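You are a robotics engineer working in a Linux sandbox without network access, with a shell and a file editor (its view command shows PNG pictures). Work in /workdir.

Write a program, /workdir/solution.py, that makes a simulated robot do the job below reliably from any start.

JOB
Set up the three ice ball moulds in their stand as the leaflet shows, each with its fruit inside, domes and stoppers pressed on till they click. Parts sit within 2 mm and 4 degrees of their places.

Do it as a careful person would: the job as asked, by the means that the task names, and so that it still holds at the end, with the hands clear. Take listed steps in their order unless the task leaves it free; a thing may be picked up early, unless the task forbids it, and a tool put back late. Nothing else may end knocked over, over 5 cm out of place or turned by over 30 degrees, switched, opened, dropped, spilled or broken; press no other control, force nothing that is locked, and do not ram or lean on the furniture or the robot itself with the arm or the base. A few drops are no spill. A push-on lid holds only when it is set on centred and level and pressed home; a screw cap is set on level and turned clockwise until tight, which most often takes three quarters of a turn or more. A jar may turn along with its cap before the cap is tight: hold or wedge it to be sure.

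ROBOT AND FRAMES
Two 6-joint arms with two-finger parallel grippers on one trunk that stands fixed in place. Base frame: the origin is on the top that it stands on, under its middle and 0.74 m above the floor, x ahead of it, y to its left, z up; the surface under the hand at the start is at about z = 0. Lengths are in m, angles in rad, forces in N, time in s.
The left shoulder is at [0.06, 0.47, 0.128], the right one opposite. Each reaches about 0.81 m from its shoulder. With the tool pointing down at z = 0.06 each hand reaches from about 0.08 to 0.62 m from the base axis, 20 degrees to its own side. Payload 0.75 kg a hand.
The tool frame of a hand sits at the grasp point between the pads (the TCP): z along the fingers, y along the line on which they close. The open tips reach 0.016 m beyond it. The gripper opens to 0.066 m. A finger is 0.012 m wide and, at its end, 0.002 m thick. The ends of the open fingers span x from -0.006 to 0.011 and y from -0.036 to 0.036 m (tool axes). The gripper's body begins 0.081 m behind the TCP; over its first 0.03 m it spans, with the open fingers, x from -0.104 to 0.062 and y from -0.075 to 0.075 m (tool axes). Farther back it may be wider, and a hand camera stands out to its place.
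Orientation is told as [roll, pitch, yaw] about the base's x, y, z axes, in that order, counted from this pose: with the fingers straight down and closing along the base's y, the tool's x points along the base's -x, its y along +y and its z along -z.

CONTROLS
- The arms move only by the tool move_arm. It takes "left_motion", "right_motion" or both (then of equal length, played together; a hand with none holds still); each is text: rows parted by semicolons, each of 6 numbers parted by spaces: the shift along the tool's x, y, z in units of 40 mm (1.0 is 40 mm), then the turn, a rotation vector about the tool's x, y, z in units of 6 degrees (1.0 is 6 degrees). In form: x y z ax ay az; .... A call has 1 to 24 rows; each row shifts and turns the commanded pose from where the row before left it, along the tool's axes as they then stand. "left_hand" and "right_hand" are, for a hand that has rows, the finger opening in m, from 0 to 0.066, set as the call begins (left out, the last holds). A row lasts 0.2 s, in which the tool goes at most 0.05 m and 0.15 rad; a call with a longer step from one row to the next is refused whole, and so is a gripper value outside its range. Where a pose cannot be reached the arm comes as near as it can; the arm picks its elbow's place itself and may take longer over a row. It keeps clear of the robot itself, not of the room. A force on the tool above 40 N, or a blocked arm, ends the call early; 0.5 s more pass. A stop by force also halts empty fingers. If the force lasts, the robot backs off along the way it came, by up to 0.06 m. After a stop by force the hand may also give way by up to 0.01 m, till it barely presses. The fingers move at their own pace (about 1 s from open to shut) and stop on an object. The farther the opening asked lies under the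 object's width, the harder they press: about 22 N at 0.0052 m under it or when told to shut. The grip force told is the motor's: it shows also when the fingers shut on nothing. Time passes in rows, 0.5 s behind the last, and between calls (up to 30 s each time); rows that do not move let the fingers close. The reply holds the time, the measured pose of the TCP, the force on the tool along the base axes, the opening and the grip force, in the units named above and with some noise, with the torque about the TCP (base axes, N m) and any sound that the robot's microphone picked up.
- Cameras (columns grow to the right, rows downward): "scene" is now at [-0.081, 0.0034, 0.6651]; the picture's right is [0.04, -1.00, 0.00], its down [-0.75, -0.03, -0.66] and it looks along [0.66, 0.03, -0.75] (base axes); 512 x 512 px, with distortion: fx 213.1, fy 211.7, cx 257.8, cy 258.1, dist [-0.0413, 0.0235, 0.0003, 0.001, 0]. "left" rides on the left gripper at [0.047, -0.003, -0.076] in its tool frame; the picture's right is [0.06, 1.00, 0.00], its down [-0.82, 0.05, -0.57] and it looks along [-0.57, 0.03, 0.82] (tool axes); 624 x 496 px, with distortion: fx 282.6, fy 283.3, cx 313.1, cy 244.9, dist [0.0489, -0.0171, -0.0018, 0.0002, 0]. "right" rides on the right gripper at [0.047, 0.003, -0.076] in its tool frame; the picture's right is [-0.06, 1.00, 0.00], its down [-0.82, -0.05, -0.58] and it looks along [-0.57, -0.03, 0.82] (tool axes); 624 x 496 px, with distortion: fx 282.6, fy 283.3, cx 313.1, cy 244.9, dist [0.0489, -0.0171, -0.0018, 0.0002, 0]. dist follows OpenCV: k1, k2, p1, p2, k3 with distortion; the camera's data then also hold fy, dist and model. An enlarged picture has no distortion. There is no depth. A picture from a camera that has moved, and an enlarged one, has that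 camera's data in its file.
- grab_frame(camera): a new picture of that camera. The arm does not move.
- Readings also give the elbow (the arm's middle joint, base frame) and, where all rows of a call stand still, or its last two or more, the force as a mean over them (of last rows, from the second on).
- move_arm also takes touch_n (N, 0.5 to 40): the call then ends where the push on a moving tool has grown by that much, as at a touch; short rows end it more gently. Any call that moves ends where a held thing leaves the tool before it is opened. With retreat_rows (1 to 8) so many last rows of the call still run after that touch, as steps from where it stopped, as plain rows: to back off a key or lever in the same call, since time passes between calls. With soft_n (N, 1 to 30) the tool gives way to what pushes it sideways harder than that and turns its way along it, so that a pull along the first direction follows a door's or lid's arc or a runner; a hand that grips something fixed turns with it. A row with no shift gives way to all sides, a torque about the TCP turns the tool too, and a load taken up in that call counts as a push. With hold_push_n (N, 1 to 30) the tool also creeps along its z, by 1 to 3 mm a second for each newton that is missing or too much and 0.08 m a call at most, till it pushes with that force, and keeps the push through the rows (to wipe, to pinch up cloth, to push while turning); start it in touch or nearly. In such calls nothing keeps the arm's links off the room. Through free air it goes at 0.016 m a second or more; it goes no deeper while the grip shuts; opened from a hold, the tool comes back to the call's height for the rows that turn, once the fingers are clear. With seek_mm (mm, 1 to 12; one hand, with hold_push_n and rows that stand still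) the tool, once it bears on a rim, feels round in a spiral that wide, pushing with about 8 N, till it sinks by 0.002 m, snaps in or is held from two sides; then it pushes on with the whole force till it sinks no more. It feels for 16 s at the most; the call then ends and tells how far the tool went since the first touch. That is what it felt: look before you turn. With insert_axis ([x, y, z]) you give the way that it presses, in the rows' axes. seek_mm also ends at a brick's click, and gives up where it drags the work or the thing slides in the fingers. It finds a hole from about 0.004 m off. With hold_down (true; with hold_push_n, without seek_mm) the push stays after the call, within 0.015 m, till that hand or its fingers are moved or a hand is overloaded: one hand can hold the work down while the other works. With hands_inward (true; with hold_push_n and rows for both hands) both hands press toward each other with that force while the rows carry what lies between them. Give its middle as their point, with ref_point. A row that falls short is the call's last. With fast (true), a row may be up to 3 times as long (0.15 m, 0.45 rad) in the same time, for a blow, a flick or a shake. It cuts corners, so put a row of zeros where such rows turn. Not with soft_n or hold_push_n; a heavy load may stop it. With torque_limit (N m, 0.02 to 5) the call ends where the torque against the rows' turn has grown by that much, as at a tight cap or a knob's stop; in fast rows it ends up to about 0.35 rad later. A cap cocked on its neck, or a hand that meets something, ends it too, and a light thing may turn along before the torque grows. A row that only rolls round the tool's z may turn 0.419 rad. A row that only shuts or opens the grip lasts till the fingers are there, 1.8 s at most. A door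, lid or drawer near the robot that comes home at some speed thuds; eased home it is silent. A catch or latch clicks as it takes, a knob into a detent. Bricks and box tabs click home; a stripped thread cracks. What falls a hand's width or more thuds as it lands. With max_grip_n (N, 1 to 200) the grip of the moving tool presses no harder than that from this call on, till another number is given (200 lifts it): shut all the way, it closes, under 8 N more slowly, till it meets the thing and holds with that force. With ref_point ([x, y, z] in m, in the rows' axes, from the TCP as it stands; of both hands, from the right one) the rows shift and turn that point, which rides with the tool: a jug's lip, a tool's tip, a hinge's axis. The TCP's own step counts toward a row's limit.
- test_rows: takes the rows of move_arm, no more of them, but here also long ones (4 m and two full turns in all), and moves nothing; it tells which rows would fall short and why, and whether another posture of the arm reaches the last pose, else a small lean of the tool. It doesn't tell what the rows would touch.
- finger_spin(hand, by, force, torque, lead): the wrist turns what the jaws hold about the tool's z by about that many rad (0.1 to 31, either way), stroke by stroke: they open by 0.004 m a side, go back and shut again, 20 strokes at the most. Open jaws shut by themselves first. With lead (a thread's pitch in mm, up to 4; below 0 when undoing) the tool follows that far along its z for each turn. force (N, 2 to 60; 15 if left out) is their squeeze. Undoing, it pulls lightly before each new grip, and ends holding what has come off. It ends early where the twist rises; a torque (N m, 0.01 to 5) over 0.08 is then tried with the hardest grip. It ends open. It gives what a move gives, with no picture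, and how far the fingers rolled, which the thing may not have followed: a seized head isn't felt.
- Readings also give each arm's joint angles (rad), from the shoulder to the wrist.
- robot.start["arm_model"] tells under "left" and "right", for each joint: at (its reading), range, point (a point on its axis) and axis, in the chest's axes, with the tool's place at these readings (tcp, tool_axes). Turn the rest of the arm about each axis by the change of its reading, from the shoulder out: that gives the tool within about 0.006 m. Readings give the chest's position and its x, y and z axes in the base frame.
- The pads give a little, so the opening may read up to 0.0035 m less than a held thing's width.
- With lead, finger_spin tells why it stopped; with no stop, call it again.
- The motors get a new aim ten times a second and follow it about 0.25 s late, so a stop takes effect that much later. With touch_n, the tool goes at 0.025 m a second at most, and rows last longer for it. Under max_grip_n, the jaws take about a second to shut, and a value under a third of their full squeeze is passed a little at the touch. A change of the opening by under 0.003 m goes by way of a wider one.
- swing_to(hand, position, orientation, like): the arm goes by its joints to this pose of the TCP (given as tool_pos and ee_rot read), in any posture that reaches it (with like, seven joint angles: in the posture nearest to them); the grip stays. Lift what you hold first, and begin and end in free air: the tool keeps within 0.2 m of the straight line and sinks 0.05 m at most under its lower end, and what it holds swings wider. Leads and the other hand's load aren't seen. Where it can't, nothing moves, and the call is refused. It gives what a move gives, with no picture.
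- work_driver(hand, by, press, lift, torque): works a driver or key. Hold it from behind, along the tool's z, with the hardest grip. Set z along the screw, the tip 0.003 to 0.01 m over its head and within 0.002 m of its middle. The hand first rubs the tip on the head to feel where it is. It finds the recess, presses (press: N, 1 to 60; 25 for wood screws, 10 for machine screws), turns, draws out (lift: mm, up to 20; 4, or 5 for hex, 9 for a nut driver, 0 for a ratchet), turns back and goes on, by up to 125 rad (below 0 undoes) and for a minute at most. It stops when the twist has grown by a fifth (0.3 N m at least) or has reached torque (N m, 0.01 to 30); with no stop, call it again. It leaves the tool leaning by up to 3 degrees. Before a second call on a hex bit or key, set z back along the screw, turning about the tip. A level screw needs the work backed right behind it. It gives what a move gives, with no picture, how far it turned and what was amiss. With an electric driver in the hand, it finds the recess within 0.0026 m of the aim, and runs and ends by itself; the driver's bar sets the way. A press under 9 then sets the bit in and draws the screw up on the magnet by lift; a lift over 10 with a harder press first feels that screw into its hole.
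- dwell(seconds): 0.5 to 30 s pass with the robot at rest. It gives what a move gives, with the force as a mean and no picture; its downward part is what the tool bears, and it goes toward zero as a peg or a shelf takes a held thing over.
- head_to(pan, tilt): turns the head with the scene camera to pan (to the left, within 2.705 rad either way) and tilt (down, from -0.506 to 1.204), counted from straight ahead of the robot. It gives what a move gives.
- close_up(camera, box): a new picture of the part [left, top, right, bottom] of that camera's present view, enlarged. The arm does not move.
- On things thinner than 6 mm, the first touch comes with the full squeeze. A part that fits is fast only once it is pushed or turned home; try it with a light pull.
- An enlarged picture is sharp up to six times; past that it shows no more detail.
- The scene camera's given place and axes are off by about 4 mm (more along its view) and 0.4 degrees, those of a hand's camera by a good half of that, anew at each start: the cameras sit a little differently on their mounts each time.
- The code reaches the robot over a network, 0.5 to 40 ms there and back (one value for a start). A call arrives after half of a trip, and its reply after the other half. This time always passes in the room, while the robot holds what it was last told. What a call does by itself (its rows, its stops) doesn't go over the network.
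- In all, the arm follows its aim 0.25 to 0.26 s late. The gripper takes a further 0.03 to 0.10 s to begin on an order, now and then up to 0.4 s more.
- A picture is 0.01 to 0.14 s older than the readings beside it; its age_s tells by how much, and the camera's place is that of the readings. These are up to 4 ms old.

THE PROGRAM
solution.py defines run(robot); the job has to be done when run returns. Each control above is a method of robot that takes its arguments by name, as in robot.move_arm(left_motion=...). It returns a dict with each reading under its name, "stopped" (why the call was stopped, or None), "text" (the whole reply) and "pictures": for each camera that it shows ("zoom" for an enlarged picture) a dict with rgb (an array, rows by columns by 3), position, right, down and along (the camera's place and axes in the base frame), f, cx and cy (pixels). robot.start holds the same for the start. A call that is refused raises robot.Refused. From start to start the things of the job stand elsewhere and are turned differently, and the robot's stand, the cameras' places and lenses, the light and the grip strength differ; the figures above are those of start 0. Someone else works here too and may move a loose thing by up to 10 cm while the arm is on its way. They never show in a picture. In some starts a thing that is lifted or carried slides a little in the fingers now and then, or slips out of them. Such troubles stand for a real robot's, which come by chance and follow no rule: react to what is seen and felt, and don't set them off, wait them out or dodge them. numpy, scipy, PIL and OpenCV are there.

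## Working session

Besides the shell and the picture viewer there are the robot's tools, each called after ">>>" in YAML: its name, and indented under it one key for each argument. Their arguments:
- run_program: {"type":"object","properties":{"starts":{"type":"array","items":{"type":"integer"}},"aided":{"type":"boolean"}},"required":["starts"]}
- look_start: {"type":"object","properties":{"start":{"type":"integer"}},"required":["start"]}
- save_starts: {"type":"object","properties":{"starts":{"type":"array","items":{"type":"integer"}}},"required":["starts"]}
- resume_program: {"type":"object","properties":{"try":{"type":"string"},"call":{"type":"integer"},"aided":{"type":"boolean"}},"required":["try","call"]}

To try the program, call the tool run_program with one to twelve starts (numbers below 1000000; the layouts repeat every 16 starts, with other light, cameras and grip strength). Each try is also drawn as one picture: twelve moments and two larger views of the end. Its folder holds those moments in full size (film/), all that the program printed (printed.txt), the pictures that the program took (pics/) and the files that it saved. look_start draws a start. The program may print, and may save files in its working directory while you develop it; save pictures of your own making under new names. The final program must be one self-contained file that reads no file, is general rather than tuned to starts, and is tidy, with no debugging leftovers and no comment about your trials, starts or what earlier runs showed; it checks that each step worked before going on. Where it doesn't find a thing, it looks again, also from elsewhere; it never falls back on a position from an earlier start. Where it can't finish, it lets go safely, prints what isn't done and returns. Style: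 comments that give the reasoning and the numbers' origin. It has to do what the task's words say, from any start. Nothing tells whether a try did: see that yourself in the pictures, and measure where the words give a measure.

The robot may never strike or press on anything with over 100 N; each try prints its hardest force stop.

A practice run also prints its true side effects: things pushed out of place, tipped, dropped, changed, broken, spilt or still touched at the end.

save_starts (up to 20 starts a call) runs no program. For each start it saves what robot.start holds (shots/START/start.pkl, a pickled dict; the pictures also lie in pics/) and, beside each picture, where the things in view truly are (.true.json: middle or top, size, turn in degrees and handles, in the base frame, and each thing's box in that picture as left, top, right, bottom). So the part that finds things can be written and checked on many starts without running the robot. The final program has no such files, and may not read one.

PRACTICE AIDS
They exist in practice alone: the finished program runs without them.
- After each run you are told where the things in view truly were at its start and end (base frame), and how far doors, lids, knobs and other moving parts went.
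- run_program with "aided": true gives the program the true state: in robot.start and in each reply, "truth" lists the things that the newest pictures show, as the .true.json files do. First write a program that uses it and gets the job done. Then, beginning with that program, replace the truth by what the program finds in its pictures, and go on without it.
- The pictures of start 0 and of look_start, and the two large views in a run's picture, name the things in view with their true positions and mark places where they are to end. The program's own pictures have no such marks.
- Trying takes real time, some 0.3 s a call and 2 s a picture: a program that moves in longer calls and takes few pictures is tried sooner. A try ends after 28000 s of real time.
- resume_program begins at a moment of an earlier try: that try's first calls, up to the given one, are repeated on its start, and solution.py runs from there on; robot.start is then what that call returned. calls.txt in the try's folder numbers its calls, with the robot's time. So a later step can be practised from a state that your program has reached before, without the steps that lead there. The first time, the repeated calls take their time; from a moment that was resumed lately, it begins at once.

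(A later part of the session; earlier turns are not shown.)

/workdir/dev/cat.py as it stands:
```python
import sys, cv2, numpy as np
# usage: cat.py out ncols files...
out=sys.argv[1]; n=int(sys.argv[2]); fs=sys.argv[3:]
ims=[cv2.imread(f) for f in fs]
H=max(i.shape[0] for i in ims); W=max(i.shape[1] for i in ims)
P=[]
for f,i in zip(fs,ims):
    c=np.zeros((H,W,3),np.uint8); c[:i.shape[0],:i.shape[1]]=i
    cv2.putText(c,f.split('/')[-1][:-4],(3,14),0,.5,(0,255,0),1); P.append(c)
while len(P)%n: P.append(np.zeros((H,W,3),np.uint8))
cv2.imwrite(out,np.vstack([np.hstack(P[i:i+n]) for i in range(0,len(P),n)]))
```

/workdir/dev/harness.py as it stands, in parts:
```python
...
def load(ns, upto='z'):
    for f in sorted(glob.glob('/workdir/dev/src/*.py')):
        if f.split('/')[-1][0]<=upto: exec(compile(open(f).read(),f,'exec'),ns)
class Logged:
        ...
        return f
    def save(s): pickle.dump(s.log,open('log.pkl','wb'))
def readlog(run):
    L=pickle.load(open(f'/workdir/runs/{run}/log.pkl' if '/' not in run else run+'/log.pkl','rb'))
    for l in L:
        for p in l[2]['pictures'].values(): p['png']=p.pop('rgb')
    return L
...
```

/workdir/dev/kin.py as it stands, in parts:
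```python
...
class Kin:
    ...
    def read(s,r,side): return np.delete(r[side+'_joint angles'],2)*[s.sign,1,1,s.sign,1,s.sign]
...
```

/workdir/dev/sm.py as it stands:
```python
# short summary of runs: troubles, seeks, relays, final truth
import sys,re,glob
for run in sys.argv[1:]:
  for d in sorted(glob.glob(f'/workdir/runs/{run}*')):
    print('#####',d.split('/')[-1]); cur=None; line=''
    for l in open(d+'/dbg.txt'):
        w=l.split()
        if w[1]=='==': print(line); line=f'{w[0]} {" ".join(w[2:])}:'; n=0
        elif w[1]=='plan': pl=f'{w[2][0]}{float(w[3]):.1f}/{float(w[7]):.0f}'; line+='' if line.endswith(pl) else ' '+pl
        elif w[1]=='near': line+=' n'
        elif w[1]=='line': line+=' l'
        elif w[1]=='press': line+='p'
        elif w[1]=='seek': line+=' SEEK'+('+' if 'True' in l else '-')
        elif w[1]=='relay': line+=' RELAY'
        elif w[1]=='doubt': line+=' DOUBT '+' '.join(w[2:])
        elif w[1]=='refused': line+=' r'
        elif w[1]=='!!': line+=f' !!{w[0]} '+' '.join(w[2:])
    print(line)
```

>>> run_program:
  starts: [8,1,3,4,5,9]
  aided: true

```text
start 8: the program ran to its end; ended at 538 s after 413 calls; force stops 0; side effects: none; picture: runs/026_start8/film.png
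truly, at the start (base frame, m): mould cup middle [0.19, 0.362, 0.018], turned -66.0 degrees; cherry middle [0.437, 0.437, 0.011], turned -17.0 degrees; mould cup middle [0.421, 0.266, 0.029], turned 70.0 degrees; melon ball middle [0.198, 0.266, 0.012], turned 62.0 degrees; mould cup middle [0.27, 0.424, 0.029], turned -92.0 degrees; green grape middle [0.4, 0.074, 0.01], turned 167.0 degrees; mould dome middle [0.212, -0.252, 0.028], turned -14.0 degrees; mould stopper middle [0.175, 0.088, 0.012], turned 149.0 degrees; mould dome middle [0.396, -0.042, 0.021], turned -157.0 degrees; mould stopper middle [0.425, -0.116, 0.012], turned 14.0 degrees; mould dome middle [0.394, -0.32, 0.032], turned 68.0 degrees; mould stopper middle [0.428, 0.023, 0.012], turned 174.0 degrees; ice mould stand middle [0.28, 0.05, 0.012], turned -90.0 degrees; ice ball moulds leaflet middle [0.578, 0.034, 0.133], turned -90.0 degrees; dome board middle [0.332, -0.244, 0.01], turned -104.0 degrees; fruit board middle [0.325, 0.318, 0.007], turned -90.0 degrees
truly, at the end (base frame, m): mould cup middle [0.285, 0.126, 0.028], turned -97.0 degrees; mould cup middle [0.285, 0.051, 0.028], turned 114.0 degrees; melon ball middle [0.285, 0.051, 0.028], turned 1.0 degrees; mould cup middle [0.285, -0.026, 0.028], turned -107.0 degrees; green grape middle [0.284, -0.025, 0.026], turned -178.0 degrees; mould dome middle [0.285, 0.126, 0.06], turned -119.0 degrees; mould stopper middle [0.285, 0.126, 0.083], turned -136.0 degrees; mould dome middle [0.285, 0.051, 0.06], turned -142.0 degrees; mould stopper middle [0.285, 0.051, 0.083], turned 75.0 degrees; mould dome middle [0.285, -0.026, 0.06], turned 113.0 degrees; mould stopper middle [0.285, -0.026, 0.083], turned -111.0 degrees; fruit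 board middle [0.325, 0.318, 0.007], turned -90.0 degrees; dome board middle [0.332, -0.244, 0.01], turned -104.0 degrees; checked tea towel middle [0.267, 0.699, 0.019], its own corners [[0.354, 0.665, 0.01], [0.28, 0.741, 0.001], [0.174, 0.782, 0.001], [0.284, 0.634, 0.042]], 20% lying open; cocktail napkin middle [0.105, 0.698, 0.015], its own corners [[0.082, 0.72, 0.004], [0.071, 0.82, 0.001], [0.094, 0.636, 0.033], [0.187, 0.652, 0.001]], 32% lying open
All three moulds are set up.

start 1: the program ran to its end; ended at 856 s after 737 calls; force stops 0; side effects: none; picture: runs/026_start1/film.png
truly, at the start (base frame, m): mould cup middle [0.42, -0.02, 0.018], turned 41.0 degrees; cherry middle [0.231, 0.393, 0.022], turned 87.0 degrees; mould cup middle [0.174, 0.079, 0.018], turned 179.0 degrees; melon ball middle [0.371, 0.286, 0.023], turned -85.0 degrees; mould cup middle [0.425, 0.178, 0.018], turned 73.0 degrees; green grape middle [0.315, 0.462, 0.01], turned -151.0 degrees; mould dome middle [0.301, -0.377, 0.021], turned 46.0 degrees; mould stopper middle [0.417, -0.291, 0.023], turned -34.0 degrees; mould dome middle [0.403, 0.089, 0.021], turned -72.0 degrees; mould stopper middle [0.186, -0.043, 0.012], turned 123.0 degrees; mould dome middle [0.324, -0.23, 0.032], turned 173.0 degrees; mould stopper middle [0.432, -0.087, 0.012], turned 162.0 degrees; ice mould stand middle [0.28, 0.05, 0.012], turned -90.0 degrees; ice ball moulds leaflet middle [0.578, 0.046, 0.133], turned -89.0 degrees; dome board middle [0.323, -0.204, 0.01], turned -92.0 degrees; fruit board middle [0.325, 0.318, 0.007], turned -90.0 degrees
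truly, at the end (base frame, m): mould cup middle [0.286, 0.126, 0.028], turned 12.0 degrees; cherry middle [0.286, 0.125, 0.027], turned 87.0 degrees; mould cup middle [0.285, 0.05, 0.028], turned 136.0 degrees; melon ball middle [0.371, 0.286, 0.023], turned -85.0 degrees; mould cup middle [0.285, -0.026, 0.028], turned 89.0 degrees; mould dome middle [0.465, -0.264, 0.02], turned 121.0 degrees; mould stopper middle [0.44, -0.288, 0.009], turned -88.0 degrees; mould dome middle [0.403, 0.089, 0.021], turned -72.0 degrees; mould stopper middle [0.186, -0.043, 0.012], turned 123.0 degrees; mould dome middle [0.285, -0.026, 0.06], turned -157.0 degrees; mould stopper middle [0.285, -0.026, 0.083], turned 27.0 degrees; fruit board middle [0.325, 0.318, 0.007], turned -90.0 degrees; dome board middle [0.323, -0.204, 0.01], turned -92.0 degrees; checked tea towel middle [0.267, 0.699, 0.019], its own corners [[0.354, 0.665, 0.01], [0.28, 0.741, 0.001], [0.174, 0.782, 0.001], [0.284, 0.634, 0.042]], 20% lying open; cocktail napkin middle [0.105, 0.698, 0.015], its own corners [[0.082, 0.72, 0.004], [0.071, 0.82, 0.001], [0.094, 0.636, 0.033], [0.187, 0.652, 0.001]], 32% lying open
Looking again: the melon ball is not where it was seen.
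Looking again: the melon ball is not where it was seen.
Looking again: the melon ball is not where it was seen.
Looking again: the melon ball is not where it was seen.
Looking again: the melon ball is not where it was seen.
Looking again: the melon ball is not where it was seen.
Looking again: the melon ball is not where it was seen.
Looking again: the melon ball is not where it was seen.
Looking again: the melon ball is not where it was seen.
Looking again: the blue dome slipped out of the fingers.
Looking again: the blue dome is not where it was seen.
Looking again: the blue dome is not where it was seen.
Looking again: the blue dome is not where it was seen.
Looking again: the blue dome is not where it was seen.
Looking again: the blue dome is not where it was seen.
Looking again: the blue dome is not where it was seen.
Looking again: the blue dome is not where it was seen.
Looking again: the blue dome is not where it was seen.
Not in place: melon ball, blue dome, pink dome, blue stopper, pink stopper.

start 3: the program ran to its end; ended at 533 s after 403 calls; force stops 0; side effects: none; picture: runs/026_start3/film.png
truly, at the start (base frame, m): mould cup middle [0.123, 0.336, 0.018], turned -70.0 degrees; cherry middle [0.372, 0.344, 0.022], turned -123.0 degrees; mould cup middle [0.2, 0.434, 0.029], turned 34.0 degrees; melon ball middle [0.334, 0.178, 0.012], turned 161.0 degrees; mould cup middle [0.12, 0.242, 0.018], turned 62.0 degrees; green grape middle [0.259, 0.223, 0.021], turned -176.0 degrees; mould dome middle [0.134, -0.111, 0.021], turned -103.0 degrees; mould stopper middle [0.3, -0.09, 0.012], turned -75.0 degrees; mould dome middle [0.349, -0.01, 0.021], turned 72.0 degrees; mould stopper middle [0.19, -0.349, 0.012],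 turned 32.0 degrees; mould dome middle [0.304, -0.379, 0.021], turned 113.0 degrees; mould stopper middle [0.162, -0.23, 0.012], turned 85.0 degrees; ice ball moulds leaflet middle [0.54, 0.057, 0.133], turned -93.0 degrees; fruit board middle [0.287, 0.338, 0.007], turned -83.0 degrees; ice mould stand middle [0.23, 0.05, 0.012], turned -90.0 degrees; dome board middle [0.275, -0.218, 0.01], turned -90.0 degrees
truly, at the end (base frame, m): mould cup middle [0.235, 0.126, 0.028], turned -25.0 degrees; cherry middle [0.234, 0.126, 0.027], turned -167.0 degrees; mould cup middle [0.234, 0.05, 0.028], turned -11.0 degrees; melon ball middle [0.234, 0.049, 0.028], turned 146.0 degrees; mould cup middle [0.235, -0.026, 0.028], turned 83.0 degrees; mould dome middle [0.235, 0.126, 0.06], turned -57.0 degrees; mould stopper middle [0.235, 0.126, 0.083], turned -74.0 degrees; mould dome middle [0.234, 0.05, 0.06], turned 88.0 degrees; mould stopper middle [0.234, 0.05, 0.083], turned 153.0 degrees; mould dome middle [0.235, -0.026, 0.06], turned -177.0 degrees; mould stopper middle [0.235, -0.026, 0.083], turned 130.0 degrees; fruit board middle [0.287, 0.338, 0.007], turned -83.0 degrees; dome board middle [0.275, -0.218, 0.01], turned -90.0 degrees; checked tea towel middle [0.217, 0.699, 0.019], its own corners [[0.304, 0.665, 0.01], [0.23, 0.741, 0.001], [0.124, 0.782, 0.001], [0.234, 0.634, 0.042]], 20% lying open
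All three moulds are set up.

start 4: the program ran to its end; ended at 601 s after 437 calls; force stops 0; side effects: none; picture: runs/026_start4/film.png
truly, at the start (base frame, m): mould cup middle [0.183, 0.119, 0.018], turned -15.0 degrees; cherry middle [0.39, 0.106, 0.011], turned 136.0 degrees; mould cup middle [0.44, 0.338, 0.018], turned -88.0 degrees; melon ball middle [0.344, 0.262, 0.023], turned 112.0 degrees; mould cup middle [0.191, 0.373, 0.027], turned 70.0 degrees; green grape middle [0.222, 0.291, 0.021], turned -24.0 degrees; mould dome middle [0.428, -0.36, 0.026], turned -18.0 degrees; mould stopper middle [0.319, -0.215, 0.023], turned -41.0 degrees; mould dome middle [0.198, -0.311, 0.028], turned 29.0 degrees; mould stopper middle [0.436, -0.01, 0.012], turned -141.0 degrees; mould dome middle [0.21, -0.162, 0.029], turned -16.0 degrees; mould stopper middle [0.442, -0.195, 0.012], turned 34.0 degrees; ice mould stand middle [0.28, 0.05, 0.012], turned -90.0 degrees; dome board middle [0.315, -0.235, 0.01], turned -94.0 degrees; fruit board middle [0.311, 0.318, 0.007], turned -79.0 degrees; ice ball moulds leaflet middle [0.605, 0.088, 0.133], turned -88.0 degrees
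truly, at the end (base frame, m): mould cup middle [0.285, 0.126, 0.028], turned 16.0 degrees; cherry middle [0.285, 0.126, 0.027], turned 137.0 degrees; mould cup middle [0.286, 0.05, 0.028], turned 153.0 degrees; melon ball middle [0.286, 0.051, 0.028], turned 86.0 degrees; mould cup middle [0.285, -0.026, 0.028], turned 136.0 degrees; green grape middle [0.285, -0.026, 0.026], turned -66.0 degrees; mould dome middle [0.285, 0.126, 0.06], turned 69.0 degrees; mould stopper middle [0.285, 0.126, 0.083], turned -59.0 degrees; mould dome middle [0.286, 0.05, 0.06], turned -102.0 degrees; mould stopper middle [0.286, 0.05, 0.083], turned -124.0 degrees; mould dome middle [0.285, -0.026, 0.06], turned -94.0 degrees; mould stopper middle [0.285, -0.026, 0.083], turned 120.0 degrees; fruit board middle [0.311, 0.318, 0.007], turned -79.0 degrees; dome board middle [0.315, -0.235, 0.01], turned -94.0 degrees; checked tea towel middle [0.267, 0.699, 0.019], its own corners [[0.354, 0.665, 0.01], [0.28, 0.741, 0.001], [0.174, 0.782, 0.001], [0.284, 0.634, 0.042]], 20% lying open; cocktail napkin middle [0.105, 0.698, 0.015], its own corners [[0.082, 0.72, 0.004], [0.071, 0.82, 0.001], [0.094, 0.636, 0.033], [0.187, 0.652, 0.001]], 32% lying open
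Looking again: no hand gets at the blue cup.
All three moulds are set up.

start 5: the program ran to its end; ended at 541 s after 399 calls; force stops 0; side effects: none; picture: runs/026_start5/film.png
truly, at the start (base frame, m): mould cup middle [0.207, 0.253, 0.023], turned -146.0 degrees; cherry middle [0.239, 0.36, 0.022], turned -9.0 degrees; mould cup middle [0.272, 0.473, 0.018], turned -34.0 degrees; melon ball middle [0.202, 0.104, 0.012], turned 73.0 degrees; mould cup middle [0.315, 0.231, 0.029], turned 144.0 degrees; green grape middle [0.183, 0.17, 0.01], turned 103.0 degrees; mould dome middle [0.4, -0.364, 0.028], turned -151.0 degrees; mould stopper middle [0.241, -0.11, 0.012], turned 43.0 degrees; mould dome middle [0.406, -0.237, 0.032], turned 63.0 degrees; mould stopper middle [0.193, -0.017, 0.012], turned 166.0 degrees; mould dome middle [0.207, -0.22, 0.021], turned 64.0 degrees; mould stopper middle [0.366, 0.062, 0.012], turned 79.0 degrees; dome board middle [0.341, -0.239, 0.01], turned -93.0 degrees; ice mould stand middle [0.28, 0.05, 0.012], turned -90.0 degrees; fruit board middle [0.337, 0.308, 0.007], turned -93.0 degrees; ice ball moulds leaflet middle [0.613, 0.082, 0.133], turned -90.0 degrees
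truly, at the end (base frame, m): mould cup middle [0.285, 0.126, 0.028], turned -136.0 degrees; cherry middle [0.285, 0.126, 0.027], turned 16.0 degrees; mould cup middle [0.285, 0.051, 0.028], turned -95.0 degrees; mould cup middle [0.285, -0.026, 0.028], turned 68.0 degrees; mould dome middle [0.285, 0.126, 0.06], turned 15.0 degrees; mould stopper middle [0.285, 0.126, 0.083], turned 27.0 degrees; mould dome middle [0.285, 0.051, 0.06], turned 79.0 degrees; mould stopper middle [0.285, 0.051, 0.083], turned 165.0 degrees; mould dome middle [0.285, -0.026, 0.06], turned 64.0 degrees; mould stopper middle [0.285, -0.026, 0.083], turned 155.0 degrees; fruit board middle [0.337, 0.308, 0.007], turned -93.0 degrees; dome board middle [0.341, -0.239, 0.01], turned -93.0 degrees; checked tea towel middle [0.267, 0.699, 0.019], its own corners [[0.354, 0.665, 0.01], [0.28, 0.741, 0.001], [0.174, 0.782, 0.001], [0.284, 0.634, 0.042]], 20% lying open; cocktail napkin middle [0.105, 0.698, 0.015], its own corners [[0.082, 0.72, 0.004], [0.071, 0.82, 0.001], [0.094, 0.636, 0.033], [0.187, 0.652, 0.001]], 32% lying open
All three moulds are set up.

start 9: the program ran to its end; ended at 549 s after 404 calls; force stops 0; side effects: none; picture: runs/026_start9/film.png
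truly, at the start (base frame, m): mould cup middle [0.202, 0.414, 0.024], turned -157.0 degrees; cherry middle [0.187, 0.202, 0.011], turned -145.0 degrees; mould cup middle [0.398, 0.13, 0.018], turned 77.0 degrees; melon ball middle [0.286, 0.27, 0.023], turned -61.0 degrees; mould cup middle [0.42, 0.354, 0.029], turned -114.0 degrees; green grape middle [0.404, 0.459, 0.01], turned -17.0 degrees; mould dome middle [0.354, -0.361, 0.028], turned 92.0 degrees; mould stopper middle [0.27, -0.137, 0.023], turned -92.0 degrees; mould dome middle [0.167, -0.336, 0.026], turned 142.0 degrees; mould stopper middle [0.45, -0.326, 0.012], turned 10.0 degrees; mould dome middle [0.175, -0.158, 0.027], turned 54.0 degrees; mould stopper middle [0.414, -0.032, 0.012], turned -90.0 degrees; dome board middle [0.291, -0.232, 0.01], turned -93.0 degrees; fruit board middle [0.325, 0.312, 0.007], turned -90.0 degrees; ice mould stand middle [0.28, 0.05, 0.012], turned -90.0 degrees; ice ball moulds leaflet middle [0.582, 0.054, 0.133], turned -89.0 degrees
truly, at the end (base frame, m): mould cup middle [0.285, 0.126, 0.028], turned 145.0 degrees; mould cup middle [0.285, 0.05, 0.028], turned 47.0 degrees; melon ball middle [0.285, 0.051, 0.028], turned -19.0 degrees; mould cup middle [0.284, -0.025, 0.028], turned -162.0 degrees; green grape middle [0.284, -0.025, 0.026], turned -94.0 degrees; mould dome middle [0.285, 0.126, 0.06], turned -157.0 degrees; mould stopper middle [0.285, 0.126, 0.083], turned -77.0 degrees; mould dome middle [0.285, 0.05, 0.06], turned -42.0 degrees; mould stopper middle [0.285, 0.05, 0.083], turned 54.0 degrees; mould dome middle [0.284, -0.025, 0.06], turned -53.0 degrees; mould stopper middle [0.284, -0.025, 0.083], turned -75.0 degrees; fruit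 board middle [0.325, 0.312, 0.007], turned -90.0 degrees; dome board middle [0.291, -0.232, 0.01], turned -93.0 degrees; checked tea towel middle [0.267, 0.699, 0.019], its own corners [[0.354, 0.665, 0.01], [0.28, 0.741, 0.001], [0.174, 0.782, 0.001], [0.284, 0.634, 0.042]], 20% lying open; cocktail napkin middle [0.105, 0.698, 0.015], its own corners [[0.082, 0.72, 0.004], [0.071, 0.82, 0.001], [0.094, 0.636, 0.033], [0.187, 0.652, 0.001]], 32% lying open
Looking again: the blue dome is not where it was seen.
All three moulds are set up.
```

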